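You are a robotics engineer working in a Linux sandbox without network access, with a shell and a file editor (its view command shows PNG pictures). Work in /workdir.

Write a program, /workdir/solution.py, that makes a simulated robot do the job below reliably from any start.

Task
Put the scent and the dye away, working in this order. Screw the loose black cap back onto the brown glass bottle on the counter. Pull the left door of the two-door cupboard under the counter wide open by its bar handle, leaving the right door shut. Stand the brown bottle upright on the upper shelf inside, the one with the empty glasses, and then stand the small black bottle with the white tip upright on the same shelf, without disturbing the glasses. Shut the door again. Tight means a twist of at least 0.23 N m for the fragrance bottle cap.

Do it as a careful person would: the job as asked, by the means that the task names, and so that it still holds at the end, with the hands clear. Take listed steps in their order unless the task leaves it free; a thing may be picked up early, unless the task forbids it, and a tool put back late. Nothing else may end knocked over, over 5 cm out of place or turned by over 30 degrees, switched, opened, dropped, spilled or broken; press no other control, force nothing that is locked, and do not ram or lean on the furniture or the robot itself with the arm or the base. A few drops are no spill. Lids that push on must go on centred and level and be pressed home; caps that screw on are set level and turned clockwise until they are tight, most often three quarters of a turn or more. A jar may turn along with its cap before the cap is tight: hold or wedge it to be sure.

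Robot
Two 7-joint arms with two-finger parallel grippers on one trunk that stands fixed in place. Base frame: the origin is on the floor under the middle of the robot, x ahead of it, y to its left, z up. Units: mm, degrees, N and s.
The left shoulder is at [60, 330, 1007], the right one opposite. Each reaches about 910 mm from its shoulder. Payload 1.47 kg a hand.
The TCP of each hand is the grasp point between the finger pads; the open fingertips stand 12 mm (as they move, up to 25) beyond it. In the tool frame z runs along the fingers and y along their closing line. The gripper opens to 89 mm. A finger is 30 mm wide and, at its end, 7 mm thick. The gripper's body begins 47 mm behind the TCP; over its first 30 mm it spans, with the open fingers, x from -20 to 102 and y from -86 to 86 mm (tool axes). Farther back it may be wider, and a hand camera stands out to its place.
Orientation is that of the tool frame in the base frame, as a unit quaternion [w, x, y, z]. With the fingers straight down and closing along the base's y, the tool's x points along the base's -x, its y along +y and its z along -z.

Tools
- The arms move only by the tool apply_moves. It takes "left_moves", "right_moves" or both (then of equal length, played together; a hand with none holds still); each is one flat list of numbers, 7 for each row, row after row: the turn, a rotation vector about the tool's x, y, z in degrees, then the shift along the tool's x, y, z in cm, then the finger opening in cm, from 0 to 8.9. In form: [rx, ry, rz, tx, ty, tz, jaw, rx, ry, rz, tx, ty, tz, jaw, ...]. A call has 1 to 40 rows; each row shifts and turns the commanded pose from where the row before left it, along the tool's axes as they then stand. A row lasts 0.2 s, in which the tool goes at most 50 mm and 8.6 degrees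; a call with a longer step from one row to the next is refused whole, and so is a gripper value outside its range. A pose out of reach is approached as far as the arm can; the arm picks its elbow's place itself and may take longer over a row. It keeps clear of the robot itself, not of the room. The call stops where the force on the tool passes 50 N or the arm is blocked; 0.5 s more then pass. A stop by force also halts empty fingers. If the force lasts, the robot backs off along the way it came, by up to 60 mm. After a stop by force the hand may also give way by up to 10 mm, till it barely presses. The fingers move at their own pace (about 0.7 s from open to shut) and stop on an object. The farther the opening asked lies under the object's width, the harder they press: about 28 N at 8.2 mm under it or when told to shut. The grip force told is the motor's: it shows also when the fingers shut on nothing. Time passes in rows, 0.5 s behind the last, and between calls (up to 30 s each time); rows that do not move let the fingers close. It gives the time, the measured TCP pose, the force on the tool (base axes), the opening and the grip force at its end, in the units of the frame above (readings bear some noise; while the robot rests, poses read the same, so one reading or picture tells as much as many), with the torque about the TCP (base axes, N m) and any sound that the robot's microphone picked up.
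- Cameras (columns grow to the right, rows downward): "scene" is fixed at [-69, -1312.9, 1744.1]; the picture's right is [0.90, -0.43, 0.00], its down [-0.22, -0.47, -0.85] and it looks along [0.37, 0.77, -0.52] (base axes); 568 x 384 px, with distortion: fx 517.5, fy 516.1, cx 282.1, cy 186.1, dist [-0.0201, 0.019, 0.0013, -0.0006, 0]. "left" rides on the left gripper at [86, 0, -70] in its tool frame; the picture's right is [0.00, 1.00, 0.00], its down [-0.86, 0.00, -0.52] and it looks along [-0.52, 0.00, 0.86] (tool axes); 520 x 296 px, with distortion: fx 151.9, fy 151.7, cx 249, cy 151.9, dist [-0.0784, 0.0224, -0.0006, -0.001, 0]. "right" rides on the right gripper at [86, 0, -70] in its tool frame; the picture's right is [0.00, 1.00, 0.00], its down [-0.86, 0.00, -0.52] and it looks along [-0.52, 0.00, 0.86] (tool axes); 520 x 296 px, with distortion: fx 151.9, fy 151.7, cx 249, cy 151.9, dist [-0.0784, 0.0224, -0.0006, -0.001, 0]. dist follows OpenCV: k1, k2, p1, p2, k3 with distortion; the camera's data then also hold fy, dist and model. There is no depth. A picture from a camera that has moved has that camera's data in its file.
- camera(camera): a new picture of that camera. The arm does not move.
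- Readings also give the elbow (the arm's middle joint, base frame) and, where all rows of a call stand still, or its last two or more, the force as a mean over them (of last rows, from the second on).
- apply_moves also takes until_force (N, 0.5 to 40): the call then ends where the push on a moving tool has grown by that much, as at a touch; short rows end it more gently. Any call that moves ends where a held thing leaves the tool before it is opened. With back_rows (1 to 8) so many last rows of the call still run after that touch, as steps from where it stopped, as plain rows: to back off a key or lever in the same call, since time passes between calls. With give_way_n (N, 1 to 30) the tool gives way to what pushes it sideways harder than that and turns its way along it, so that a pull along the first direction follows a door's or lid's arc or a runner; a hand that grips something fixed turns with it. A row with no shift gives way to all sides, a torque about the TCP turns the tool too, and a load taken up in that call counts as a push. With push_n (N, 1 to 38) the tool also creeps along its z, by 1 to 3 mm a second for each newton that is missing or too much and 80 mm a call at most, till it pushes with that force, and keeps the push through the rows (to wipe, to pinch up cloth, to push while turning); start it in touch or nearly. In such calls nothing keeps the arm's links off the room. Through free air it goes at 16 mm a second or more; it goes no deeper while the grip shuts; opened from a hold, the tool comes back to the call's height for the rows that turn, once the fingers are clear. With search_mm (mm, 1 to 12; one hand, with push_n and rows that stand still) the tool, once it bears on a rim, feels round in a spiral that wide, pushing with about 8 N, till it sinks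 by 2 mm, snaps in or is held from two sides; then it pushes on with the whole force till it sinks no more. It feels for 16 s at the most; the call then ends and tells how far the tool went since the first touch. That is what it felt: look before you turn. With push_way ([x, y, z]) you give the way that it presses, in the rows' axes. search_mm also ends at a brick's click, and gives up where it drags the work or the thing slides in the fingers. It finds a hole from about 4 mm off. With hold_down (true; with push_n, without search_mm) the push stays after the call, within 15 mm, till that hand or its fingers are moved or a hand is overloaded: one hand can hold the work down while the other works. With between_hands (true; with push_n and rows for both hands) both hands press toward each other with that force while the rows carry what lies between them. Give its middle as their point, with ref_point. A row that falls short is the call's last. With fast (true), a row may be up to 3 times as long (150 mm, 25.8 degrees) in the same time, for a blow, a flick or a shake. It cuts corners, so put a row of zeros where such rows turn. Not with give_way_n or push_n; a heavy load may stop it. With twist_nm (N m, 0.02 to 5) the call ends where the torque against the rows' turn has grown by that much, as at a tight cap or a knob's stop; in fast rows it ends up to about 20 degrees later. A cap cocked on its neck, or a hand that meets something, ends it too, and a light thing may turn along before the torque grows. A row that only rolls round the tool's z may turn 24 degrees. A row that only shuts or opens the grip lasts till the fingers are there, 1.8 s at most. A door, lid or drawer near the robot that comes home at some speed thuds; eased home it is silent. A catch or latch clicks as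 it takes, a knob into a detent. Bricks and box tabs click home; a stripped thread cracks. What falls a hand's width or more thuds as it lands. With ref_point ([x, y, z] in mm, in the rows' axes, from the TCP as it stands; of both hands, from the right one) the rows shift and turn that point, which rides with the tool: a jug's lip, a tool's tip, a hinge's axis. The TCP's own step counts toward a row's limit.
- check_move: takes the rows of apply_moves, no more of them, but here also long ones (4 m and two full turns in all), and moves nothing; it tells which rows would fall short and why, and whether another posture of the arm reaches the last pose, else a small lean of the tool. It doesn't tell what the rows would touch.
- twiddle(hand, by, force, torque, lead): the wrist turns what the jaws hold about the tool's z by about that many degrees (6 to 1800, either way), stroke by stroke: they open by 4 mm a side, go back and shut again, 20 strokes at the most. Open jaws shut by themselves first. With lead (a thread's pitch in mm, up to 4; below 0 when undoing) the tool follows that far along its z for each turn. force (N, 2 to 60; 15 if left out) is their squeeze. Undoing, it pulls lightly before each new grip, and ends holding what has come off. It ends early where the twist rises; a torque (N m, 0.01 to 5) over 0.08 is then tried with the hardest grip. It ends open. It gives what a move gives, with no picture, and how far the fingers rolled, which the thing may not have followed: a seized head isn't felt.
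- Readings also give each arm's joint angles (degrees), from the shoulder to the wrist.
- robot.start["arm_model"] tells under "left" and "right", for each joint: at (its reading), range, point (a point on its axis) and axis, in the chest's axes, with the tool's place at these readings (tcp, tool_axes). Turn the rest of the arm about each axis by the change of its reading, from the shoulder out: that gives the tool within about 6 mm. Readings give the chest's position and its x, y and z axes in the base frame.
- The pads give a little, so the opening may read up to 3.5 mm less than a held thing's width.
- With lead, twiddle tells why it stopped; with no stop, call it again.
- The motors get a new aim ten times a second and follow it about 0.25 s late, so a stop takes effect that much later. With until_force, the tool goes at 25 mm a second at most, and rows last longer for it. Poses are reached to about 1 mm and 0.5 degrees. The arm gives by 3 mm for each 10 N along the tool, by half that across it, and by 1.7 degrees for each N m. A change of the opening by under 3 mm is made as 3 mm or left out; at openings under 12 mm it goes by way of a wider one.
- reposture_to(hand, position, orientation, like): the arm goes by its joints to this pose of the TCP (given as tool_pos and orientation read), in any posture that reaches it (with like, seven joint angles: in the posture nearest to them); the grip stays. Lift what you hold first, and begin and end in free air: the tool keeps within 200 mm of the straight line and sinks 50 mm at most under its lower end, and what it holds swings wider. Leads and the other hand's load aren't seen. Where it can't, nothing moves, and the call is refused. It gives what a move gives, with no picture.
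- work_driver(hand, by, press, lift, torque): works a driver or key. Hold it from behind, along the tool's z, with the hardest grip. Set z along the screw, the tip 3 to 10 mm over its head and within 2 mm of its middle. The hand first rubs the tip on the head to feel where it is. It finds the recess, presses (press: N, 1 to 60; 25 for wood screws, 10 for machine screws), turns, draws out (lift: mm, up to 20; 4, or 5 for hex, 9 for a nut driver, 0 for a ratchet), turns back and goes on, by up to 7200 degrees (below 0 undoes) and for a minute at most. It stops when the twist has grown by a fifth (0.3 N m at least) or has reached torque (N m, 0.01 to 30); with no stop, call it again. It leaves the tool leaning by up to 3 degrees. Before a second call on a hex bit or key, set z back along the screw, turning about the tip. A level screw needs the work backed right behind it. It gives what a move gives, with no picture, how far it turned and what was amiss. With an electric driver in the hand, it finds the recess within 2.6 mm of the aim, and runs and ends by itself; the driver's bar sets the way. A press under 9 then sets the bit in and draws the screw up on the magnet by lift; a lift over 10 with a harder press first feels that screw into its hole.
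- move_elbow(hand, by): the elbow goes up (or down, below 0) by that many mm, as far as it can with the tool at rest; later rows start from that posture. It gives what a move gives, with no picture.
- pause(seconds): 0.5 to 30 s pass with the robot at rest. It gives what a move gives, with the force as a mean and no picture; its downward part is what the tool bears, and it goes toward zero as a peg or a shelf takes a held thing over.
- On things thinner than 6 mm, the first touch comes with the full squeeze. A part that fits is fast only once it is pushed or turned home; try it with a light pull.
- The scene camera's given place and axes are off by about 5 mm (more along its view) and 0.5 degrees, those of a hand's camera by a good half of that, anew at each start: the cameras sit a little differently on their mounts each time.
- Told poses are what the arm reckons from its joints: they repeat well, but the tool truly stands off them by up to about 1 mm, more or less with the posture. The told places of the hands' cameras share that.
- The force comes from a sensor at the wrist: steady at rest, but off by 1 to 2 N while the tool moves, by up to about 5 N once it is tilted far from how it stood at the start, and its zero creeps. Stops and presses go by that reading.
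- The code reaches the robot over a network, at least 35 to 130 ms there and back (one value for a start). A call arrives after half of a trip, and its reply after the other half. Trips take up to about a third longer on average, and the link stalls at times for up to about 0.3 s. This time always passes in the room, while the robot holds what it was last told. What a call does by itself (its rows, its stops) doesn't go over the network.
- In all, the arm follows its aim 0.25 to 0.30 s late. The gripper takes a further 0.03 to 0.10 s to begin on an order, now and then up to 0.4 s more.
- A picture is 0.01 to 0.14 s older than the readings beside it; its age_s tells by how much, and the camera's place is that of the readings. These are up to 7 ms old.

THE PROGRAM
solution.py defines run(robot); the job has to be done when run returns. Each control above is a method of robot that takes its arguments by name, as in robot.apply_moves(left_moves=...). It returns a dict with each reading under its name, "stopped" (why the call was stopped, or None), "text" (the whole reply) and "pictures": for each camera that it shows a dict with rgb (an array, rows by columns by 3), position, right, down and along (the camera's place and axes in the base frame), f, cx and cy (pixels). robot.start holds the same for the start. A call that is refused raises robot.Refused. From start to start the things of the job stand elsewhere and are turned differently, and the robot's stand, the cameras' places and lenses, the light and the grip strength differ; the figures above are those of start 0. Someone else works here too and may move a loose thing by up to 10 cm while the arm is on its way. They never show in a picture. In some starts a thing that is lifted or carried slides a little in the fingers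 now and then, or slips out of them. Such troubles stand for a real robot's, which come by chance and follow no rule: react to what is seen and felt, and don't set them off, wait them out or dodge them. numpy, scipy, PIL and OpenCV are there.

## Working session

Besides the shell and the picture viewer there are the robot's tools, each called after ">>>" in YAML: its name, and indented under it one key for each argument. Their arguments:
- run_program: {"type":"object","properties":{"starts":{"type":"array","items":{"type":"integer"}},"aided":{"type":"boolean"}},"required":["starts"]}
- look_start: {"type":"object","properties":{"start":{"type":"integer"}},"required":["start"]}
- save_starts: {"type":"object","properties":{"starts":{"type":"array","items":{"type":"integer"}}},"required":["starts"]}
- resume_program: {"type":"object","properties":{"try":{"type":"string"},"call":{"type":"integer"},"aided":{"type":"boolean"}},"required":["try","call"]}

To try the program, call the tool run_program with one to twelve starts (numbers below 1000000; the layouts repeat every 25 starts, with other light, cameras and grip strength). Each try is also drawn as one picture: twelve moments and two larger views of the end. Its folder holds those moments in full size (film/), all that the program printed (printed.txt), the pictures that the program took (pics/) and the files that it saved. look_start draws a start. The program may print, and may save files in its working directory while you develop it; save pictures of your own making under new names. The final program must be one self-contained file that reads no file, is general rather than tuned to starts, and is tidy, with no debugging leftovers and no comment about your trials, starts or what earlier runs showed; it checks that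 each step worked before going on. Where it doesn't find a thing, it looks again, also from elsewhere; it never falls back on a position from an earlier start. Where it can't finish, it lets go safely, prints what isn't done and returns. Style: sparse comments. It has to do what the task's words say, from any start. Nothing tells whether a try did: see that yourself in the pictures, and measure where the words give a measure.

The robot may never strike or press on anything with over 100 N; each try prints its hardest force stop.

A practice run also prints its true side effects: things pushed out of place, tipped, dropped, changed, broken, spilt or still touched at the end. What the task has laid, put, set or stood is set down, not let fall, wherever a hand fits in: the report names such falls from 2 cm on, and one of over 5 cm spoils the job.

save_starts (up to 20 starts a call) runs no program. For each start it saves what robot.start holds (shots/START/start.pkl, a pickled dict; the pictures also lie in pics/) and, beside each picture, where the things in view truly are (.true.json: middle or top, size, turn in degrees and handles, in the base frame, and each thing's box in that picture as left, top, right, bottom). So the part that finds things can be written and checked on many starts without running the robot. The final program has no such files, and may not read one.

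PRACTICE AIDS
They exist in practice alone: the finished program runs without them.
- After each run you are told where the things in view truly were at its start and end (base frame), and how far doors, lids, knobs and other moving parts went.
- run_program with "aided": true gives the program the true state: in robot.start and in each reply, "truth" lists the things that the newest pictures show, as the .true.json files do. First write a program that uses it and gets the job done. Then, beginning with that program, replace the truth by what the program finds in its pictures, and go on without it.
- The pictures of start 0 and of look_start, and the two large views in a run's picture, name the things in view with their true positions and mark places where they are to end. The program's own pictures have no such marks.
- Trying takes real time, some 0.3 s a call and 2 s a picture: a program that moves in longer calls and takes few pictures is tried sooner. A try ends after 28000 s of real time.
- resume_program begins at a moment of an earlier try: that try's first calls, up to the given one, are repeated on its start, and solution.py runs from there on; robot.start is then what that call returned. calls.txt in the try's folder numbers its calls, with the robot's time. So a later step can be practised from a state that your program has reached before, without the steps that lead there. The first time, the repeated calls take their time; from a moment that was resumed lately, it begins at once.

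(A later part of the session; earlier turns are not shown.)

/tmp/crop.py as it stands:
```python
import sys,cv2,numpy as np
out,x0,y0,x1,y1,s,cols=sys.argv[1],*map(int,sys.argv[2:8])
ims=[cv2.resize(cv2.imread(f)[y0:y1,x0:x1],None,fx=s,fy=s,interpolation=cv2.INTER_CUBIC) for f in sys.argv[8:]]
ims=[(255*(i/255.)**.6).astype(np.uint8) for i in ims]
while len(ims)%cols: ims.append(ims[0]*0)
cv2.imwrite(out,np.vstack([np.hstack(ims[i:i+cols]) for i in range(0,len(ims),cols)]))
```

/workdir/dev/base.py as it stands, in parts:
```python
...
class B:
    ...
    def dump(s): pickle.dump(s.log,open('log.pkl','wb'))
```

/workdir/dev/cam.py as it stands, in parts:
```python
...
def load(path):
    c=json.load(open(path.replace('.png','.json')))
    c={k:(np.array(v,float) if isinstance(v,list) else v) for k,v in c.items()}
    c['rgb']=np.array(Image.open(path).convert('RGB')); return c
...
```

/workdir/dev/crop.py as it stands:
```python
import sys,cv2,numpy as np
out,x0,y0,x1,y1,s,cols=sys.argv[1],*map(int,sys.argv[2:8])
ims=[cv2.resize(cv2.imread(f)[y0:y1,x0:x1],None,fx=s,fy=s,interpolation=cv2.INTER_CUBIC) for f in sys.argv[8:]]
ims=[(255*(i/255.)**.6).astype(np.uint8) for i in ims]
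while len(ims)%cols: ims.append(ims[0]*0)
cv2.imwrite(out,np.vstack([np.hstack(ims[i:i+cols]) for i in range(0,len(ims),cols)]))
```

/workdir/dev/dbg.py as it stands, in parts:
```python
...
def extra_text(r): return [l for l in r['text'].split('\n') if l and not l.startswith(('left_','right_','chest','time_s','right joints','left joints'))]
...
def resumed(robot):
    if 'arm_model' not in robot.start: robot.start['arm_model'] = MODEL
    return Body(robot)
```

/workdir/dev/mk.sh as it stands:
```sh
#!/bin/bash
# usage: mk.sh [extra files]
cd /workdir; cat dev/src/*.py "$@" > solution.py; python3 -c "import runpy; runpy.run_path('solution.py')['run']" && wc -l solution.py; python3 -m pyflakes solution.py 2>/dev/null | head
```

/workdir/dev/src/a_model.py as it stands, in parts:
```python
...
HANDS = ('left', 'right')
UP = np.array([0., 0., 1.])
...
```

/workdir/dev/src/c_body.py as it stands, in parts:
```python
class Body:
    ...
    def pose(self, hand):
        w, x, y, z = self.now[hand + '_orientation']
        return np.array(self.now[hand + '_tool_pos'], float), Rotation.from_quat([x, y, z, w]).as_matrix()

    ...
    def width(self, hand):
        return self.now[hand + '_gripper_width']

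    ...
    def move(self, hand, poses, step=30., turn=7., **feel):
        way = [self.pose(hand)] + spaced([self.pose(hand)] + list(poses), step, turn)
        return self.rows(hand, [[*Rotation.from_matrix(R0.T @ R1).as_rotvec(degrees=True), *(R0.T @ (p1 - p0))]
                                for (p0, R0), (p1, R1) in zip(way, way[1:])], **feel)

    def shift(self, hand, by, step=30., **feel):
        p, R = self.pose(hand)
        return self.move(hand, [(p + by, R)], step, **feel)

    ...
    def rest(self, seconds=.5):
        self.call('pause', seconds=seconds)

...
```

>>> resume_program:
  try: "020_start8"
  call: 96
  aided: true

```text
start 8: the program ran to its end; ended at 248 s after 31 calls; force stops 0; side effects: oil lemon is still touched; picture: runs/024_start8/film.png
truly, at the start (base frame, mm): lemon fragrance bottle middle [835.0, 66.0, 960.0], turned 96.0 degrees; left wax counter cupboard door middle [632.0, -64.0, 510.0], turned to 0.0 degrees (shut 0.0, open 94.0); dye bottle middle [747.0, -20.0, 954.0], turned -90.0 degrees
truly, at the end (base frame, mm): lemon fragrance bottle middle [645.0, -123.0, 1038.0], turned 60.0 degrees; left wax counter cupboard door middle [430.0, 122.0, 510.0], turned to 90.3 degrees (shut 0.0, open 94.0); dye bottle middle [747.0, -20.0, 954.0], turned -90.0 degrees; fragrance bottle cap middle [645.0, -123.0, 1084.0], turned 31.0 degrees; dropper cap middle [747.0, -20.0, 989.0], turned -90.0 degrees; candle wick middle [987.0, -66.0, 973.0], turned 30.0 degrees; candle wick middle [1003.0, -80.0, 973.0], turned -90.0 degrees; candle wick middle [1002.0, -48.0, 973.0], turned -10.0 degrees; wick tin middle [1003.0, -64.0, 940.0], turned -90.0 degrees; candle wick middle [1019.0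, -64.0, 973.0], turned -50.0 degrees; decoration mould middle [980.0, -374.0, 921.0], turned -78.0 degrees
truly, parts that move: left wax counter cupboard door turns from 0 (shut) to 94 (open) degrees: 0 at the start, 0 to 90.3 on the way, 90.3 at the end
   #1 t233.9 apply_ r3  p[643.4, -121.8, 982.0] F[0.2, 0.4, -1.9] T[-0.08, -0.02, -0.05] w46.1/28 
   #2 t235.4 pause r {'seconds': 0.5} p[643.7, -121.7, 981.6] F[0.3, 0.3, -1.9] T[-0.07, -0.01, -0.05] w46.1/28 
   #3 t236.5 apply_ r1  p[631.6, -131.8, 990.0] F[0.4, 0.8, -1.5] T[-0.08, 0.03, -0.11] w46.1/28 
   #4 t237.7 apply_ r1  p[620.2, -141.2, 998.2] F[0.2, 1.0, -2.0] T[-0.14, -0.02, -0.11] w46.1/28 
   #5 t238.6 apply_ r1  p[607.8, -151.8, 1005.4] F[-0.1, 0.8, -2.3] T[-0.14, -0.07, -0.08] w46.1/27 
   #6 t239.7 apply_ r1  p[596.0, -162.3, 1013.8] F[0.2, 0.8, -1.3] T[-0.08, 0.03, -0.09] w46.1/28 
   #7 t240.7 apply_ r1  p[584.4, -172.1, 1021.2] F[0.2, 0.5, -2.2] T[-0.1, -0.02, -0.08] w46.1/28 
   #8 t241.7 apply_ r1  p[571.9, -182.4, 1029.1] F[0.8, 1.2, -1.7] T[-0.14, 0.06, -0.16] w46.1/28 
   #9 t242.8 apply_ r1  p[583.2, -171.1, 1029.5] F[0.1, 0.6, -1.8] T[-0.09, -0.01, -0.07] w46.1/27 
   #10 t243.7 apply_ r1  p[595.6, -161.2, 1029.8] F[-0.2, 0.9, -2.4] T[-0.15, -0.11, -0.06] w46.1/28 
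   #11 t244.7 apply_ r1  p[607.9, -151.6, 1029.3] F[0.1, 1.0, -1.8] T[-0.12, -0.02, -0.1] w46.1/28 
   #12 t245.6 apply_ r1  p[619.9, -141.5, 1030.1] F[0.3, 0.9, -1.7] T[-0.1, 0.0, -0.09] w46.1/28 
   #13 t246.6 apply_ r1  p[631.6, -131.3, 1029.6] F[0.1, 0.7, -1.9] T[-0.1, -0.03, -0.07] w46.1/28 
   #14 t248.3 apply_ r1  p[643.4, -122.3, 1030.3] F[0.5, 0.9, -1.8] T[-0.11, 0.03, -0.11] w46.1/28
```

```bash
cd /workdir; cat > dev/e13.py <<'E'

def run(robot):
    global VERBOSE
    VERBOSE = False
    b = resumed(robot)
    h = max(HANDS, key=lambda h: b.now[h + '_grip_force'])
    b.jaw[h] = 0.
    last = [None]
    def tr():
        r = robot.camera(camera=h); n = b.now
        p, R = b.pose(h)
        for t in r.get('truth', []):
            if t['name'].startswith('lemon'):
                x = R.T @ (np.array(t['centre']) - p)
                if last[0] is None or np.linalg.norm(x - last[0]) > 1.5 or n[h+'_grip_force'] < 24:
                    print('t', n["time_s"], 'w', n[h+'_gripper_width'], n[h+'_grip_force'], 'tcp', p, 'in tool', x, {k: v for k, v in t.items() if k not in ('name', 'box', 'size')}, n['stopped'], extra_text(n))
                last[0] = x
    tr()
    b.shift(h, 30 * UP, 15); tr()
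    p, R = b.pose(h)
    for k in range(22):
        z = 0 if k < 10 else 90
        b.move(h, [(p + (10, -150, z), R), (p + (0, 0, z), R), (p + (10, -150, z), R), (p + (0, 0, z), R)], 30); tr()
        if b.width(h) < 15: break
E
dev/mk.sh dev/dbg.py dev/e13.py
```

```text
1623 solution.py
```

>>> resume_program:
  try: "020_start7"
  call: 7
  aided: true

```text
start 7: the program ran to its end; ended at 94 s after 31 calls; force stops 0; side effects: oil lemon was dropped, not set down; picture: runs/025_start7/film.png
truly, at the start (base frame, mm): lemon fragrance bottle middle [801.0, 54.0, 960.0], turned 74.0 degrees; left wax counter cupboard door middle [532.0, -14.0, 510.0], turned to 0.0 degrees (shut 0.0, open 94.0); dye bottle middle [610.0, 131.0, 954.0], turned -90.0 degrees; dropper cap middle [610.0, 131.0, 989.0], turned -90.0 degrees; fragrance bottle cap middle [610.0, -220.0, 919.0], turned -90.0 degrees
truly, at the end (base frame, mm): lemon fragrance bottle middle [809.0, 56.0, 960.0], turned 91.0 degrees; left wax counter cupboard door middle [532.0, -14.0, 510.0], turned to 0.0 degrees (shut 0.0, open 94.0); dye bottle middle [610.0, 131.0, 954.0], turned -90.0 degrees; candle wick middle [887.0, -16.0, 973.0], turned 30.0 degrees; candle wick middle [902.0, 2.0, 973.0], turned -10.0 degrees; candle wick middle [903.0, -30.0, 973.0], turned -90.0 degrees; candle wick middle [919.0, -14.0, 973.0], turned -50.0 degrees; wick tin middle [903.0, -14.0, 940.0], turned -90.0 degrees; dropper cap middle [610.0, 131.0, 989.0], turned -90.0 degrees; decoration mould middle [843.0, -223.0, 921.0], turned -78.0 degrees; fragrance bottle cap middle [610.0, -220.0, 919.0], turned -90.0 degrees; soy wax slab middle [803.0, 456.0, 964.0], turned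 -93.0 degrees; lemon candle middle [993.0, 116.0, 1456.0], turned -99.0 degrees; soy wax slab middle [803.0, 456.0, 928.0], turned -82.0 degrees
truly, parts that move: left wax counter cupboard door turns from 0 (shut) to 94 (open) degrees: 0 at the start, 0 to 0 on the way, 0 at the end; top wax counter drawer slides from 0 (shut) to 475 (open) mm: 0 at the start, 0 to 0 on the way, 0 at the end
': 3, 'foot_top_z': [936.0, 1039.0]} None []
t 60.6 w 44.5 23.8 tcp [803.4  53.7 982.1] in tool [-6.4 -1.5 -5.4] {'centre': [797.0, 49.0, 979.0], 'yaw': 84.0, 'tilt': 9, 'foot_top_z': [924.0, 1034.0]} None []
t 65.8 w 44.1 23.9 tcp [803.2  53.7 980.8] in tool [-14.1  -2.   -3.6] {'centre': [795.0, 48.0, 970.0], 'yaw': 84.0, 'tilt': 14, 'foot_top_z': [914.0, 1027.0]} None []
t 71.1 w 44.1 23.2 tcp [804.5  53.8 982.2] in tool [-18.8  -0.9  -3.1] {'centre': [796.0, 46.0, 967.0], 'yaw': 84.0, 'tilt': 16, 'foot_top_z': [910.0, 1024.0]} None []
t 76.3 w 44.1 23.6 tcp [802.9  54.8 981.2] in tool [-21.   -1.9  -2.9] {'centre': [793.0, 47.0, 964.0], 'yaw': 84.0, 'tilt': 16, 'foot_top_z': [907.0, 1021.0]} None []
t 82.0 w 44.1 23.3 tcp [ 803.5   53.9 1071.7] in tool [-20.5  -1.5  -3.1] {'centre': [794.0, 46.0, 1055.0], 'yaw': 84.0, 'tilt': 16, 'foot_top_z': [997.0, 1112.0]} None []
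t 82.0 w 44.1 23.3 tcp [ 803.5   53.9 1071.7] in tool [421.6  95.6 -24.5] {'centre': [993.0, 116.0, 1456.0], 'yaw': -99.0, 'tilt': 0, 'foot_top_z': [1410.0, 1501.0]} None []
t 87.4 w 44.1 23.3 tcp [ 803.7   53.2 1071.6] in tool [-24.4  -2.2  -2. ] {'centre': [793.0, 45.0, 1051.0], 'yaw': 84.0, 'tilt': 17, 'foot_top_z': [993.0, 1108.0]} None []
t 87.4 w 44.1 23.3 tcp [ 803.7   53.2 1071.6] in tool [421.8  94.5 -26.6] {'centre': [993.0, 116.0, 1456.0], 'yaw': -99.0, 'tilt': 0, 'foot_top_z': [1410.0, 1501.0]} None []
t 92.7 w 43.7 23.9 tcp [ 803.6   53.4 1071.9] in tool [-95.6  -3.6  37.2] {'centre': [793.0, 47.0, 970.0], 'yaw': 92.0, 'tilt': 18, 'foot_top_z': [912.0, 1027.0]} None []
t 92.7 w 43.7 23.9 tcp [ 803.6   53.4 1071.9] in tool [421.2  96.5 -25.1] {'centre': [993.0, 116.0, 1456.0], 'yaw': -99.0, 'tilt': 0, 'foot_top_z': [1410.0, 1501.0]} None []
t 93.6 w 0.0 23.0 tcp [ 803.2   47.1 1071.4] in tool [-93.6  -1.7  61.3] {'centre': [809.0, 56.0, 960.0], 'yaw': 91.0, 'tilt': 0, 'foot_top_z': [910.0, 1010.0]} stopped in row 1 (right hand): the held thing left the tool; the commanded pose is now the measured one ['stopped in row 1 (right hand): the held thing left the tool; the commanded pose is now the measured one']
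t 93.6 w 0.0 23.0 tcp [ 803.2   47.1 1071.4] in tool [423.9  92.3 -21. ] {'centre': [993.0, 116.0, 1456.0], 'yaw': -99.0, 'tilt': 0, 'foot_top_z': [1410.0, 1501.0]} stopped in row 1 (right hand): the held thing left the tool; the commanded pose is now the measured one ['stopped in row 1 (right hand): the held thing left the tool; the commanded pose is now the measured one']
```

>>> resume_program:
  try: "020_start8"
  call: 96
  aided: true

```text
start 8: the program ran to its end; ended at 358 s after 47 calls; force stops 0; side effects: oil lemon is still touched; picture: runs/026_start8/film.png
truly, at the start (base frame, mm): lemon fragrance bottle middle [835.0, 66.0, 960.0], turned 96.0 degrees; left wax counter cupboard door middle [632.0, -64.0, 510.0], turned to 0.0 degrees (shut 0.0, open 94.0); dye bottle middle [747.0, -20.0, 954.0], turned -90.0 degrees
truly, at the end (base frame, mm): lemon fragrance bottle middle [637.0, -117.0, 1046.0], turned 67.0 degrees; left wax counter cupboard door middle [430.0, 122.0, 510.0], turned to 90.3 degrees (shut 0.0, open 94.0); dye bottle middle [747.0, -20.0, 954.0], turned -90.0 degrees; fragrance bottle cap middle [625.0, -107.0, 1089.0], turned 40.0 degrees; dropper cap middle [747.0, -20.0, 989.0], turned -90.0 degrees; candle wick middle [987.0, -66.0, 973.0], turned 30.0 degrees; candle wick middle [1003.0, -80.0, 973.0], turned -90.0 degrees; candle wick middle [1002.0, -48.0, 973.0], turned -10.0 degrees; wick tin middle [1003.0, -64.0, 940.0], turned -90.0 degrees; candle wick middle [1019.0, -64.0, 973.0], turned -50.0 degrees; decoration mould middle [980.0, -374.0, 921.0], turned -78.0 degrees
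truly, parts that move: left wax counter cupboard door turns from 0 (shut) to 94 (open) degrees: 0 at the start, 0 to 90.3 on the way, 90.3 at the end
t 232.4 w 46.1 28.1 tcp [ 643.9 -121.4  952.1] in tool [ 6.5 -0.3 -4.6] {'centre': [645.0, -122.0, 960.0], 'yaw': 60.0, 'tilt': 0, 'foot_top_z': [910.0, 1010.0]} None []
t 273.6 w 44.7 24.6 tcp [ 643.1 -121.9  981.3] in tool [ 3.4  0.1 -3.3] {'centre': [643.0, -122.0, 986.0], 'yaw': 67.0, 'tilt': 1, 'foot_top_z': [936.0, 1036.0]} None []
t 284.9 w 44.4 24.1 tcp [ 643.3 -122.2  981.6] in tool [ 2.  -0.6 -1.4] {'centre': [644.0, -122.0, 984.0], 'yaw': 67.0, 'tilt': 1, 'foot_top_z': [933.0, 1034.0]} None []
t 290.4 w 44.4 24.5 tcp [ 643.7 -121.7  981.7] in tool [-0.2  0.   0.8] {'centre': [644.0, -122.0, 981.0], 'yaw': 67.0, 'tilt': 1, 'foot_top_z': [931.0, 1032.0]} None []
t 296.1 w 44.4 24.5 tcp [ 642.6 -122.1 1071.8] in tool [-1.8 -0.3  2.1] {'centre': [643.0, -122.0, 1069.0], 'yaw': 68.0, 'tilt': 2, 'foot_top_z': [1017.0, 1120.0]} None []
t 307.2 w 44.4 24.2 tcp [ 643.3 -121.9 1071.8] in tool [-4.7 -0.5  3.4] {'centre': [643.0, -121.0, 1066.0], 'yaw': 67.0, 'tilt': 4, 'foot_top_z': [1014.0, 1118.0]} None []
t 312.9 w 44.4 23.9 tcp [ 643.5 -121.7 1072.2] in tool [-12.   -0.4   6.5] {'centre': [641.0, -119.0, 1059.0], 'yaw': 68.0, 'tilt': 11, 'foot_top_z': [1005.0, 1114.0]} None []
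t 324.1 w 44.4 24.1 tcp [ 643.4 -122.1 1071.3] in tool [-14.2  -0.1   7.3] {'centre': [640.0, -119.0, 1056.0], 'yaw': 68.0, 'tilt': 15, 'foot_top_z': [1000.0, 1112.0]} None []
t 329.7 w 44.4 23.7 tcp [ 643.2 -121.8 1071.5] in tool [-15.1  -0.1   6.8] {'centre': [639.0, -118.0, 1056.0], 'yaw': 68.0, 'tilt': 15, 'foot_top_z': [1000.0, 1112.0]} None []
t 335.4 w 44.4 23.6 tcp [ 643.8 -122.2 1072.7] in tool [-14.8   0.1   7.3] {'centre': [640.0, -119.0, 1057.0], 'yaw': 68.0, 'tilt': 15, 'foot_top_z': [1001.0, 1113.0]} None []
t 340.8 w 44.4 23.2 tcp [ 643.  -122.4 1071.5] in tool [-19.3  -0.1   9.5] {'centre': [638.0, -118.0, 1051.0], 'yaw': 67.0, 'tilt': 19, 'foot_top_z': [994.0, 1108.0]} None []
t 346.4 w 44.4 23.2 tcp [ 643.4 -122.2 1071.7] in tool [-18.4  -0.3   9.4] {'centre': [639.0, -118.0, 1052.0], 'yaw': 67.0, 'tilt': 19, 'foot_top_z': [995.0, 1109.0]} None []
t 351.9 w 44.4 22.8 tcp [ 643.5 -121.3 1071.2] in tool [-18.9  -0.3   9.5] {'centre': [639.0, -117.0, 1051.0], 'yaw': 67.0, 'tilt': 20, 'foot_top_z': [994.0, 1108.0]} None []
t 357.6 w 44.1 23.2 tcp [ 643.3 -122.1 1072.1] in tool [-24.4   0.2  12.4] {'centre': [637.0, -117.0, 1046.0], 'yaw': 67.0, 'tilt': 21, 'foot_top_z': [989.0, 1104.0]} None []
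```

```bash
cd /workdir; cut -c1-200 runs/025_start7/log.txt | grep -v 14[0-9][0-9] | head -8; cat > dev/e14.py <<'E'

def run(robot):
    global VERBOSE
    VERBOSE = False
    b = resumed(robot)
    h = max(HANDS, key=lambda h: 18 < b.width(h) < 50)
    b.jaw[h] = 0.
    def tr():
        r = robot.camera(camera=h); n = b.now
        p, R = b.pose(h)
        for t in r.get('truth', []):
            if t['name'].startswith('lemon fr'):
                x = R.T @ (np.array(t['centre']) - p)
                print('t', n["time_s"], 'w', n[h+'_gripper_width'], n[h+'_grip_force'], 'tcp', p, 'in tool', x, {k: v for k, v in t.items() if k not in ('name', 'box', 'size')}, n['stopped'], extra_text(n))
    for k in range(4): tr()
    b.rest(); tr()
E
dev/mk.sh dev/dbg.py dev/e14.py
```

```text
1615 solution.py
cut: runs/025_start7/log.txt: No such file or directory
```

>>> resume_program:
  try: "020_start8"
  call: 97
  aided: true

```text
start 8: the program ran to its end; ended at 235 s after 6 calls; force stops 0; side effects: oil lemon is still touched; picture: runs/027_start8/film.png
truly, at the start (base frame, mm): lemon fragrance bottle middle [835.0, 66.0, 960.0], turned 96.0 degrees; left wax counter cupboard door middle [632.0, -64.0, 510.0], turned to 0.0 degrees (shut 0.0, open 94.0); dye bottle middle [747.0, -20.0, 954.0], turned -90.0 degrees
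truly, at the end (base frame, mm): lemon fragrance bottle middle [645.0, -122.0, 990.0], turned 60.0 degrees; left wax counter cupboard door middle [430.0, 122.0, 510.0], turned to 90.3 degrees (shut 0.0, open 94.0); dye bottle middle [747.0, -20.0, 954.0], turned -90.0 degrees; fragrance bottle cap middle [645.0, -122.0, 1036.0], turned 31.0 degrees; dropper cap middle [747.0, -20.0, 989.0], turned -90.0 degrees; candle wick middle [987.0, -66.0, 973.0], turned 30.0 degrees; candle wick middle [1003.0, -80.0, 973.0], turned -90.0 degrees; candle wick middle [1002.0, -48.0, 973.0], turned -10.0 degrees; wick tin middle [1003.0, -64.0, 940.0], turned -90.0 degrees; candle wick middle [1019.0, -64.0, 973.0], turned -50.0 degrees; decoration mould middle [980.0, -374.0, 921.0], turned -78.0 degrees
truly, parts that move: left wax counter cupboard door turns from 0 (shut) to 94 (open) degrees: 0 at the start, 0 to 90.3 on the way, 90.3 at the end
t 233.7 w 46.1 27.4 tcp [ 643.8 -121.5  981.4] in tool [ 7.  -0.4 -5.1] {'centre': [645.0, -122.0, 990.0], 'yaw': 60.0, 'tilt': 0, 'foot_top_z': [939.0, 1040.0]} None []
t 233.7 w 46.1 27.4 tcp [ 643.8 -121.5  981.4] in tool [ 7.  -0.4 -5.1] {'centre': [645.0, -122.0, 990.0], 'yaw': 60.0, 'tilt': 0, 'foot_top_z': [940.0, 1040.0]} None []
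t 233.7 w 46.1 27.4 tcp [ 643.8 -121.5  981.4] in tool [ 7.  -0.4 -5.1] {'centre': [645.0, -122.0, 990.0], 'yaw': 60.0, 'tilt': 0, 'foot_top_z': [940.0, 1040.0]} None []
t 233.7 w 46.1 27.4 tcp [ 643.8 -121.5  981.4] in tool [ 7.  -0.4 -5.1] {'centre': [645.0, -122.0, 990.0], 'yaw': 60.0, 'tilt': 0, 'foot_top_z': [940.0, 1040.0]} None []
t 235.3 w 46.1 27.5 tcp [ 643.9 -121.4  981.9] in tool [ 6.7 -0.3 -4.7] {'centre': [645.0, -122.0, 990.0], 'yaw': 60.0, 'tilt': 0, 'foot_top_z': [940.0, 1040.0]} None []
```

>>> resume_program:
  try: "020_start8"
  call: 98
  aided: true

```text
start 8: the program ran to its end; ended at 245 s after 6 calls; force stops 0; side effects: oil lemon is still touched; picture: runs/028_start8/film.png
truly, at the start (base frame, mm): lemon fragrance bottle middle [835.0, 66.0, 960.0], turned 96.0 degrees; left wax counter cupboard door middle [632.0, -64.0, 510.0], turned to 0.0 degrees (shut 0.0, open 94.0); dye bottle middle [747.0, -20.0, 954.0], turned -90.0 degrees
truly, at the end (base frame, mm): lemon fragrance bottle middle [508.0, -152.0, 573.0], turned 135.0 degrees; left wax counter cupboard door middle [430.0, 122.0, 510.0], turned to 90.3 degrees (shut 0.0, open 94.0); wax counter cupboard top shelf top [920.0, -256.0, 520.0], turned -90.0 degrees; dye bottle middle [747.0, -20.0, 954.0], turned -90.0 degrees; fragrance bottle cap middle [507.0, -153.0, 618.0], turned 107.0 degrees; right wax counter cupboard door middle [632.0, -449.0, 510.0], turned to 0.0 degrees (shut 0.0, open 94.0); candle glass middle [770.0, -396.0, 565.0], turned 50.0 degrees; candle glass middle [890.0, -116.0, 565.0], turned 110.0 degrees; candle glass middle [900.0, -236.0, 565.0], turned 130.0 degrees; candle glass middle [890.0, -356.0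, 565.0], turned 150.0 degrees; soy wax slab middle [780.0, -56.0, 258.0], turned -86.0 degrees
truly, parts that move: left wax counter cupboard door turns from 0 (shut) to 94 (open) degrees: 0 at the start, 0 to 90.3 on the way, 90.3 at the end; right wax counter cupboard door turns from 0 (shut) to 94 (open) degrees: 0 at the start, 0 to 0 on the way, 0 at the end
t 242.8 w 44.4 27.2 tcp [ 506.3 -153.7  596.7] in tool [-16.3  -0.8  18.7] {'centre': [508.0, -152.0, 572.0], 'yaw': 135.0, 'tilt': 3, 'foot_top_z': [521.0, 623.0]} None []
t 242.8 w 44.4 27.2 tcp [ 506.3 -153.7  596.7] in tool [-15.6  -0.4  19.4] {'centre': [509.0, -152.0, 572.0], 'yaw': 135.0, 'tilt': 3, 'foot_top_z': [521.0, 624.0]} None []
t 242.8 w 44.4 27.2 tcp [ 506.3 -153.7  596.7] in tool [-16.3  -0.8  18.7] {'centre': [508.0, -152.0, 572.0], 'yaw': 135.0, 'tilt': 3, 'foot_top_z': [521.0, 624.0]} None []
t 242.8 w 44.4 27.2 tcp [ 506.3 -153.7  596.7] in tool [-15.5  -0.8  18. ] {'centre': [508.0, -152.0, 573.0], 'yaw': 135.0, 'tilt': 2, 'foot_top_z': [521.0, 624.0]} None []
t 244.5 w 44.4 27.5 tcp [ 505.9 -153.8  597.1] in tool [-15.5  -0.7  18.7] {'centre': [508.0, -152.0, 573.0], 'yaw': 135.0, 'tilt': 2, 'foot_top_z': [521.0, 624.0]} None []
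```

```bash
cd /workdir; ls runs/025_start7/pics runs/026_start8/pics runs/028_start8/pics | grep png | tr '\n' ' '; cat runs/025_start7/printed.txt | cut -c1-200 | head -8; f=($(ls runs/025_start7/pics/*right.png)); g=($(ls runs/026_start8/pics/*right.png)); h=($(ls runs/028_start8/pics/*right.png)); python3 dev/crop.py /tmp/m.png 130 0 370 296 2 4 ${f[1]} ${f[9]} ${f[12]} ${f[14]} ${g[1]} ${g[15]} ${g[-1]} ${h[-1]}
```

```text
012_right.png 014_right.png 017_right.png 020_right.png 023_right.png 026_right.png 029_right.png 032_right.png 035_right.png 038_right.png 041_right.png 044_right.png 047_right.png 050_right.png 053_right.png 055_right.png 126_right.png 128_right.png 130_right.png 133_right.png 135_right.png 137_right.png 140_right.png 142_right.png 144_right.png 147_right.png 149_right.png 151_right.png 154_right.png 156_right.png 158_right.png 161_right.png 163_right.png 165_right.png 168_right.png 170_right.png 172_right.png 174_right.png 177_right.png 179_right.png 129_right.png 130_right.png 131_right.png 132_right.png 134_right.png t 21.3 w 45.6 27.8 tcp [803.5  54.6 951.9] in tool [ 6.2 -1.4 -5.7] {'centre': [801.0, 54.0, 960.0], 'yaw': 75.0, 'tilt': 0, 'foot_top_z': [910.0, 1010.0]} None []
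t 33.5 w 44.5 23.8 tcp [804.   53.5 980.7] in tool [ 2.9 -1.9 -5.9] {'centre': [800.0, 52.0, 986.0], 'yaw': 83.0, 'tilt': 3, 'foot_top_z': [934.0, 1038.0]} None []
t 38.8 w 44.5 23.9 tcp [803.3  54.6 982.4] in tool [ 2.7 -1.3 -6.9] {'centre': [799.0, 52.0, 988.0], 'yaw': 83.0, 'tilt': 3, 'foot_top_z': [936.0, 1039.0]} None []
t 60.6 w 44.5 23.8 tcp [803.4  53.7 982.1] in tool [-6.4 -1.5 -5.4] {'centre': [797.0, 49.0, 979.0], 'yaw': 84.0, 'tilt': 9, 'foot_top_z': [924.0, 1034.0]} None []
t 65.8 w 44.1 23.9 tcp [803.2  53.7 980.8] in tool [-14.1  -2.   -3.6] {'centre': [795.0, 48.0, 970.0], 'yaw': 84.0, 'tilt': 14, 'foot_top_z': [914.0, 1027.0]} None []
t 71.1 w 44.1 23.2 tcp [804.5  53.8 982.2] in tool [-18.8  -0.9  -3.1] {'centre': [796.0, 46.0, 967.0], 'yaw': 84.0, 'tilt': 16, 'foot_top_z': [910.0, 1024.0]} None []
t 76.3 w 44.1 23.6 tcp [802.9  54.8 981.2] in tool [-21.   -1.9  -2.9] {'centre': [793.0, 47.0, 964.0], 'yaw': 84.0, 'tilt': 16, 'foot_top_z': [907.0, 1021.0]} None []
t 82.0 w 44.1 23.3 tcp [ 803.5   53.9 1071.7] in tool [-20.5  -1.5  -3.1] {'centre': [794.0, 46.0, 1055.0], 'yaw': 84.0, 'tilt': 16, 'foot_top_z': [997.0, 1112.0]} None []
```

View /tmp/m.png

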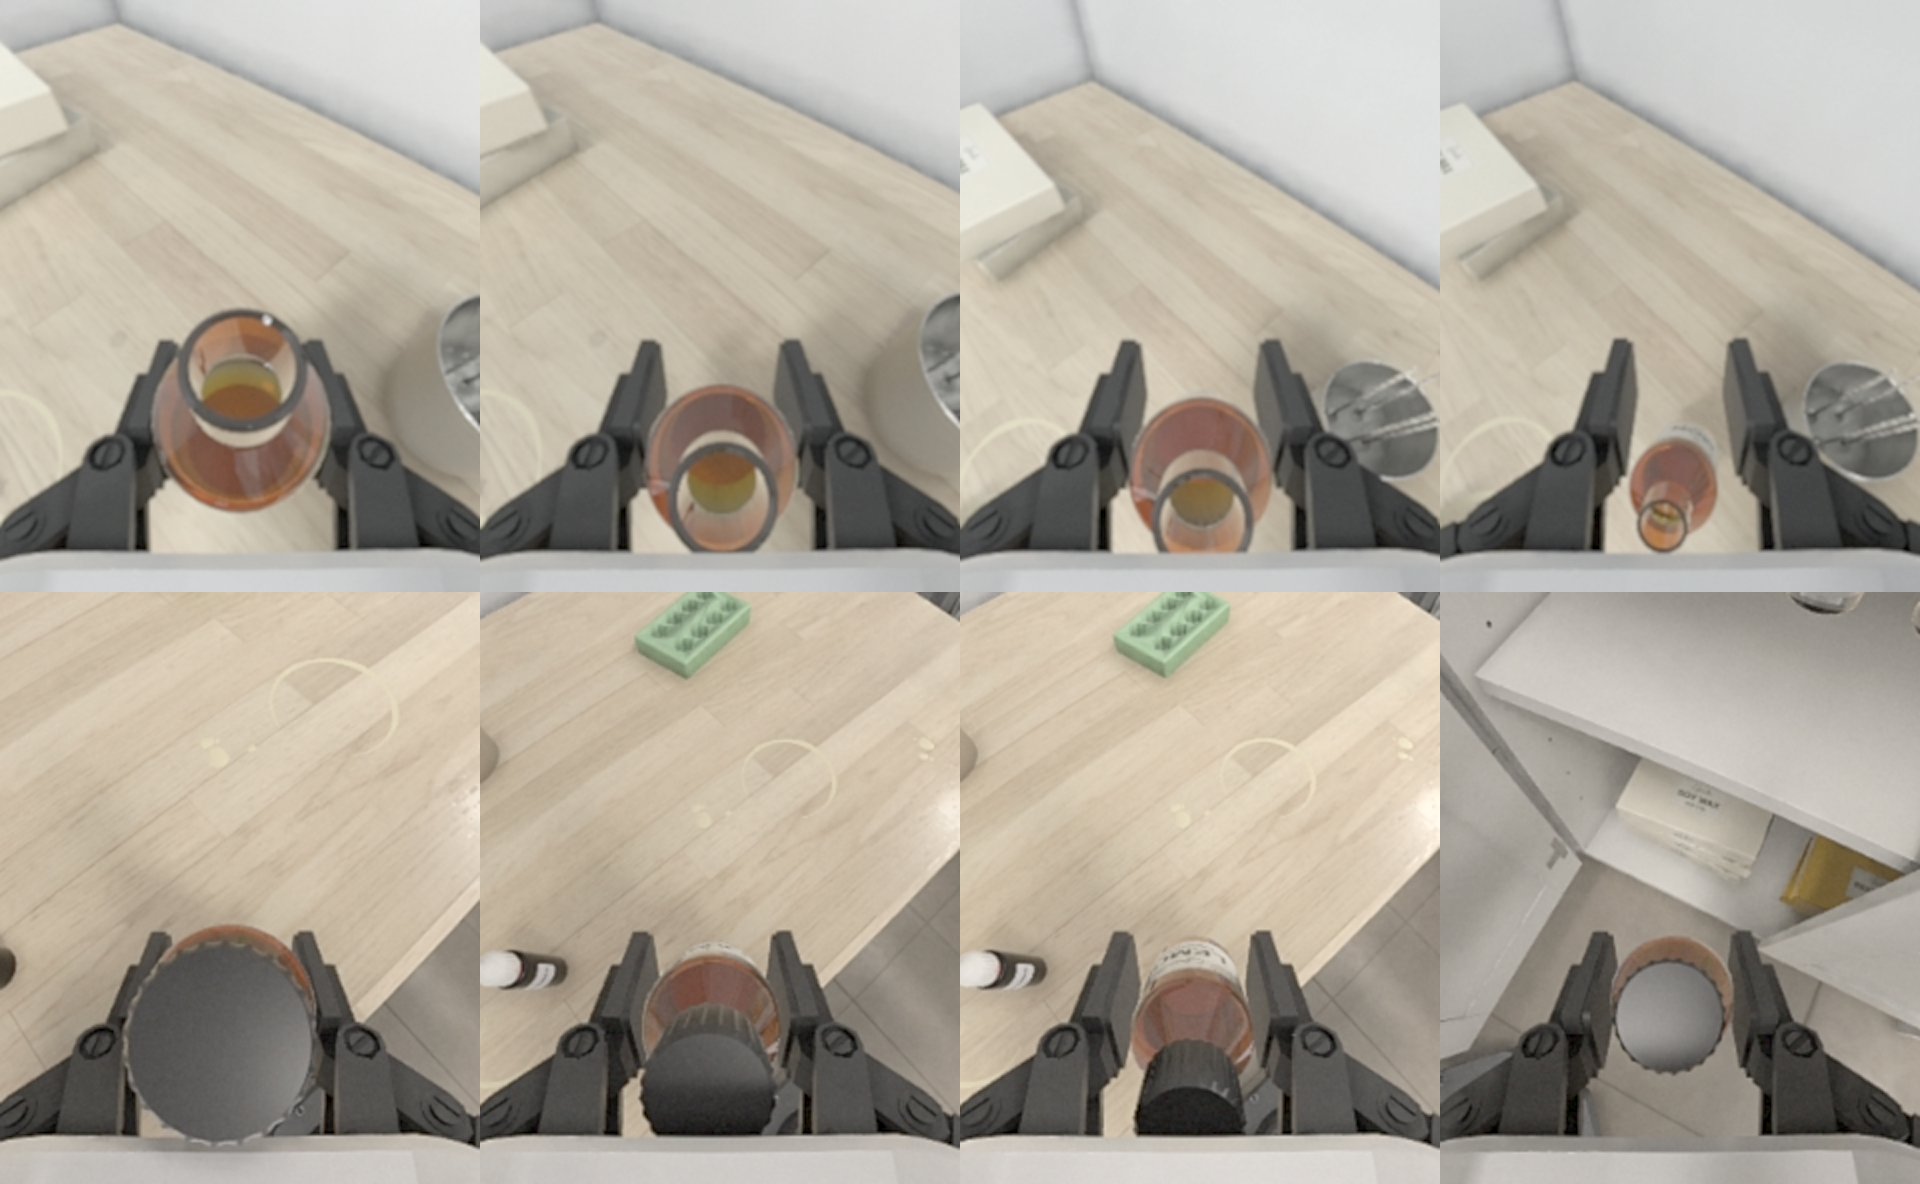

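```bash
cd /workdir; ls runs/026_start8/pics | head -4; cat > dev/e15.py <<'E'

def run(robot):
    global VERBOSE
    VERBOSE = False
    b = resumed(robot)
    h = max(HANDS, key=lambda h: (18 < b.width(h) < 50) * b.now[h + '_grip_force'])
    b.jaw[h] = 0.
    last = [None]; data = []
    key = 'fragrance bottle cap' if b.pose(h)[1][2, 2] < -.9 else 'dye bottle' if b.width(h) < 35 else 'lemon fragrance bottle'
    def tr():
        r = robot.camera(camera=h); n = b.now
        p, R = b.pose(h)
        T = {t['name']: t for t in r.get('truth', [])}
        data.append(dict(pic=r['pictures'][h], p=p, R=R, w=b.width(h), key=key, truth=T)); pickle.dump(data, open('held.pkl', 'wb'))
        t = T.get(key)
        if t:
            x = R.T @ (np.array(t['centre']) - p)
            if last[0] is None or np.linalg.norm(x - last[0]) > 1.5 or n[h+'_grip_force'] < 24:
                print('t', n["time_s"], 'w', n[h+'_gripper_width'], n[h+'_grip_force'], 'tcp', p, 'in tool', x, t.get('tilt'), t.get('foot_top_z'), n['stopped'])
            last[0] = x
    tr()
    b.shift(h, 30 * UP, 15); tr()
    p, R = b.pose(h)
    for k in range(26):
        z = 0 if k < 3 else 90
        d = np.array([-60, -110, 0]) * (1 if k % 2 else .6)
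        b.move(h, [(p + d + (0, 0, z), R), (p + (0, 0, z), R), (p + d + (0, 0, z), R)], 30); tr()
        if b.width(h) < 15: break
E
dev/mk.sh dev/dbg.py dev/e15.py
```

```text
126_right.json
126_right.png
128_right.json
128_right.png
1627 solution.py
```

>>> resume_program:
  try: "020_start7"
  call: 28
  aided: true

```text
start 7: the program ran to its end; ended at 88 s after 17 calls; force stops 0; side effects: none; picture: runs/029_start7/film.png
truly, at the start (base frame, mm): lemon fragrance bottle middle [801.0, 54.0, 960.0], turned 74.0 degrees; left wax counter cupboard door middle [532.0, -14.0, 510.0], turned to 0.0 degrees (shut 0.0, open 94.0); dye bottle middle [610.0, 131.0, 954.0], turned -90.0 degrees; dropper cap middle [610.0, 131.0, 989.0], turned -90.0 degrees; fragrance bottle cap middle [610.0, -220.0, 919.0], turned -90.0 degrees
truly, at the end (base frame, mm): lemon fragrance bottle middle [603.0, -20.0, 960.0], turned 17.0 degrees; left wax counter cupboard door middle [532.0, -14.0, 510.0], turned to 0.0 degrees (shut 0.0, open 94.0); dye bottle middle [610.0, 131.0, 954.0], turned -90.0 degrees; fragrance bottle cap middle [650.0, -254.0, 919.0], turned -132.0 degrees; decoration mould middle [843.0, -223.0, 921.0], turned -78.0 degrees; candle wick middle [887.0, -16.0, 973.0], turned 30.0 degrees; dropper cap middle [610.0, 131.0, 989.0], turned -90.0 degrees; candle wick middle [903.0, -30.0, 973.0], turned -90.0 degrees; wick tin middle [903.0, -14.0, 940.0], turned -90.0 degrees; candle wick middle [902.0, 2.0, 973.0], turned -10.0 degrees; candle wick middle [919.0, -14.0, 973.0], turned -50.0 degrees
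truly, parts that move: left wax counter cupboard door turns from 0 (shut) to 94 (open) degrees: 0 at the start, 0 to 0 on the way, 0 at the end; top wax counter drawer slides from 0 (shut) to 475 (open) mm: 0 at the start, 0 to 0 on the way, 0 at the end; right wax counter cupboard door turns from 0 (shut) to 94 (open) degrees: 0 at the start, 0 to 0 on the way, 0 at the end
t 67.0 w 33.1 11.4 tcp [ 616.9 -225.   934.4] in tool [-11.4   0.2  15.4] 0 [910.0, 928.0] None
t 87.9 w 0.0 22.4 tcp [ 608.4 -227.3 1028.4] in tool [ 13.8 -47.2 109.5] 0 [910.0, 928.0] stopped in row 6 (right hand): the held thing left the tool; the commanded pose is now the measured one
```

>>> resume_program:
  try: "020_start8"
  call: 109
  aided: true

```text
start 8: the program ran to its end; ended at 356 s after 55 calls; force stops 0; side effects: dye red is still touched; picture: runs/030_start8/film.png
truly, at the start (base frame, mm): lemon fragrance bottle middle [835.0, 66.0, 960.0], turned 96.0 degrees; left wax counter cupboard door middle [632.0, -64.0, 510.0], turned to 0.0 degrees (shut 0.0, open 94.0); dye bottle middle [747.0, -20.0, 954.0], turned -90.0 degrees
truly, at the end (base frame, mm): lemon fragrance bottle middle [712.0, -46.0, 569.0], turned 133.0 degrees; left wax counter cupboard door middle [430.0, 122.0, 510.0], turned to 90.3 degrees (shut 0.0, open 94.0); dye bottle middle [678.0, -124.0, 1063.0], turned -89.0 degrees; dropper cap middle [665.0, -121.0, 1095.0], turned -89.0 degrees; candle wick middle [987.0, -66.0, 973.0], turned 30.0 degrees; candle wick middle [1003.0, -80.0, 973.0], turned -90.0 degrees; candle wick middle [1002.0, -48.0, 973.0], turned -10.0 degrees; wick tin middle [1003.0, -64.0, 940.0], turned -90.0 degrees; candle wick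 middle [1019.0, -64.0, 973.0], turned -50.0 degrees; decoration mould middle [980.0, -374.0, 921.0], turned -78.0 degrees
truly, parts that move: left wax counter cupboard door turns from 0 (shut) to 94 (open) degrees: 0 at the start, 0 to 90.3 on the way, 90.3 at the end; right wax counter cupboard door turns from 0 (shut) to 94 (open) degrees: 0 at the start, 0 to 0 on the way, 0 at the end; second wax counter drawer slides from 0 (shut) to 475 (open) mm: 0 at the start, 0 to 0 on the way, 0 at the end; third wax counter drawer slides from 0 (shut) to 475 (open) mm: 0 at the start, 0 to 0 on the way, 0 at the end; top wax counter drawer slides from 0 (shut) to 475 (open) mm: 0 at the start, 0 to 0 on the way, 0 at the end
t 274.4 w 25.5 28.2 tcp [746.5 -18.4 955.2] in tool [-0.6 -0.5  1.1] 0 [910.0, 999.0] None
t 282.6 w 25.5 28.0 tcp [ 687.  -127.9  985.4] in tool [-5.3 -0.1  0.8] 8 [934.0, 1027.0] None
t 292.0 w 25.5 28.0 tcp [ 711.   -83.9 1074.3] in tool [-6.8 -0.8  0.5] 10 [1022.0, 1116.0] None
t 301.2 w 25.2 27.8 tcp [ 687.1 -127.7 1075.4] in tool [-8.3 -0.2  0.5] 13 [1021.0, 1116.0] None
t 313.4 w 25.2 28.0 tcp [ 686.5 -126.3 1074.1] in tool [-7.9  2.2  0.6] 13 [1021.0, 1115.0] None
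t 316.1 w 25.2 28.2 tcp [ 710.5  -85.3 1075.8] in tool [-11.1  -0.5   1.1] 17 [1019.0, 1115.0] None
t 332.0 w 25.2 28.1 tcp [ 685.9 -127.6 1075.3] in tool [-13.9  -0.3   1.9] 20 [1016.0, 1112.0] None
t 334.5 w 24.9 28.0 tcp [ 710.8  -83.7 1074.7] in tool [-15.5  -0.2   2.1] 22 [1014.0, 1110.0] None
```

```bash
cd /workdir; f=($(ls runs/030_start8/pics/*right.png)); g=($(ls runs/029_start7/pics/*right.png)); echo ${#f[@]} ${#g[@]}; python3 dev/crop.py /tmp/m.png 170 100 330 296 3 4 ${f[0]} ${f[3]} ${f[10]} ${f[-1]} ${g[0]} ${g[1]} ${g[5]} ${g[-2]}; python3 - <<'E'
import pickle
d=pickle.load(open('/workdir/runs/030_start8/held.pkl','rb'))
print(d[0]['truth']['dye bottle'], d[0]['truth']['dropper cap'])
d=pickle.load(open('/workdir/runs/029_start7/held.pkl','rb'))
print(d[0]['truth']['fragrance bottle cap'], d[0]['truth']['lemon fragrance bottle'])
for x in d: print(x['w'], x['p'], x['truth']['fragrance bottle cap'])
E
```

```text
28 9
{'name': 'dye bottle', 'centre': [747.0, -18.0, 954.0], 'size': [28.0, 28.0, 89.0], 'yaw': -89.0, 'tilt': 0, 'foot_top_z': [910.0, 999.0]} {'name': 'dropper cap', 'centre': [747.0, -18.0, 989.0], 'size': [22.0, 22.0, 32.0], 'yaw': -89.0, 'tilt': 0, 'foot_top_z': [973.0, 1006.0]}
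{'name': 'fragrance bottle cap', 'centre': [620.0, -214.0, 919.0], 'size': [28.0, 28.0, 18.0], 'yaw': -132.0, 'tilt': 0, 'foot_top_z': [910.0, 928.0]} {'name': 'lemon fragrance bottle', 'centre': [603.0, -20.0, 960.0], 'size': [47.0, 47.0, 100.0], 'yaw': 17.0, 'tilt': 0, 'foot_top_z': [910.0, 1010.0]}
33.1 [ 616.9 -225.   934.4] {'name': 'fragrance bottle cap', 'centre': [620.0, -214.0, 919.0], 'size': [28.0, 28.0, 18.0], 'yaw': -132.0, 'tilt': 0, 'foot_top_z': [910.0, 928.0]}
28.5 [ 612.4 -222.2  938.4] {'name': 'fragrance bottle cap', 'centre': [614.0, -211.0, 922.0], 'size': [28.0, 28.0, 18.0], 'yaw': -132.0, 'tilt': 1, 'foot_top_z': [913.0, 931.0]}
28.5 [ 576.5 -288.   938.1] {'name': 'fragrance bottle cap', 'centre': [579.0, -277.0, 921.0], 'size': [28.0, 28.0, 18.0], 'yaw': -132.0, 'tilt': 1, 'foot_top_z': [913.0, 930.0]}
28.5 [ 552.5 -331.8  938. ] {'name': 'fragrance bottle cap', 'centre': [555.0, -321.0, 921.0], 'size': [28.0, 28.0, 18.0], 'yaw': -132.0, 'tilt': 1, 'foot_top_z': [912.0, 930.0]}
28.5 [ 577.1 -288.1  939. ] {'name': 'fragrance bottle cap', 'centre': [579.0, -277.0, 922.0], 'size': [28.0, 28.0, 18.0], 'yaw': -132.0, 'tilt': 1, 'foot_top_z': [913.0, 931.0]}
28.5 [ 551.6 -332.5 1027.7] {'name': 'fragrance bottle cap', 'centre': [554.0, -322.0, 1011.0], 'size': [28.0, 28.0, 18.0], 'yaw': -132.0, 'tilt': 1, 'foot_top_z': [1002.0, 1020.0]}
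28.5 [ 577.2 -287.1 1028.4] {'name': 'fragrance bottle cap', 'centre': [579.0, -277.0, 1012.0], 'size': [28.0, 28.0, 18.0], 'yaw': -132.0, 'tilt': 1, 'foot_top_z': [1003.0, 1021.0]}
28.5 [ 552.1 -333.6 1028.4] {'name': 'fragrance bottle cap', 'centre': [554.0, -323.0, 1012.0], 'size': [28.0, 28.0, 18.0], 'yaw': -132.0, 'tilt': 1, 'foot_top_z': [1003.0, 1021.0]}
0.0 [ 608.4 -227.3 1028.4] {'name': 'fragrance bottle cap', 'centre': [650.0, -254.0, 919.0], 'size': [28.0, 28.0, 18.0], 'yaw': -132.0, 'tilt': 0, 'foot_top_z': [910.0, 928.0]}
```

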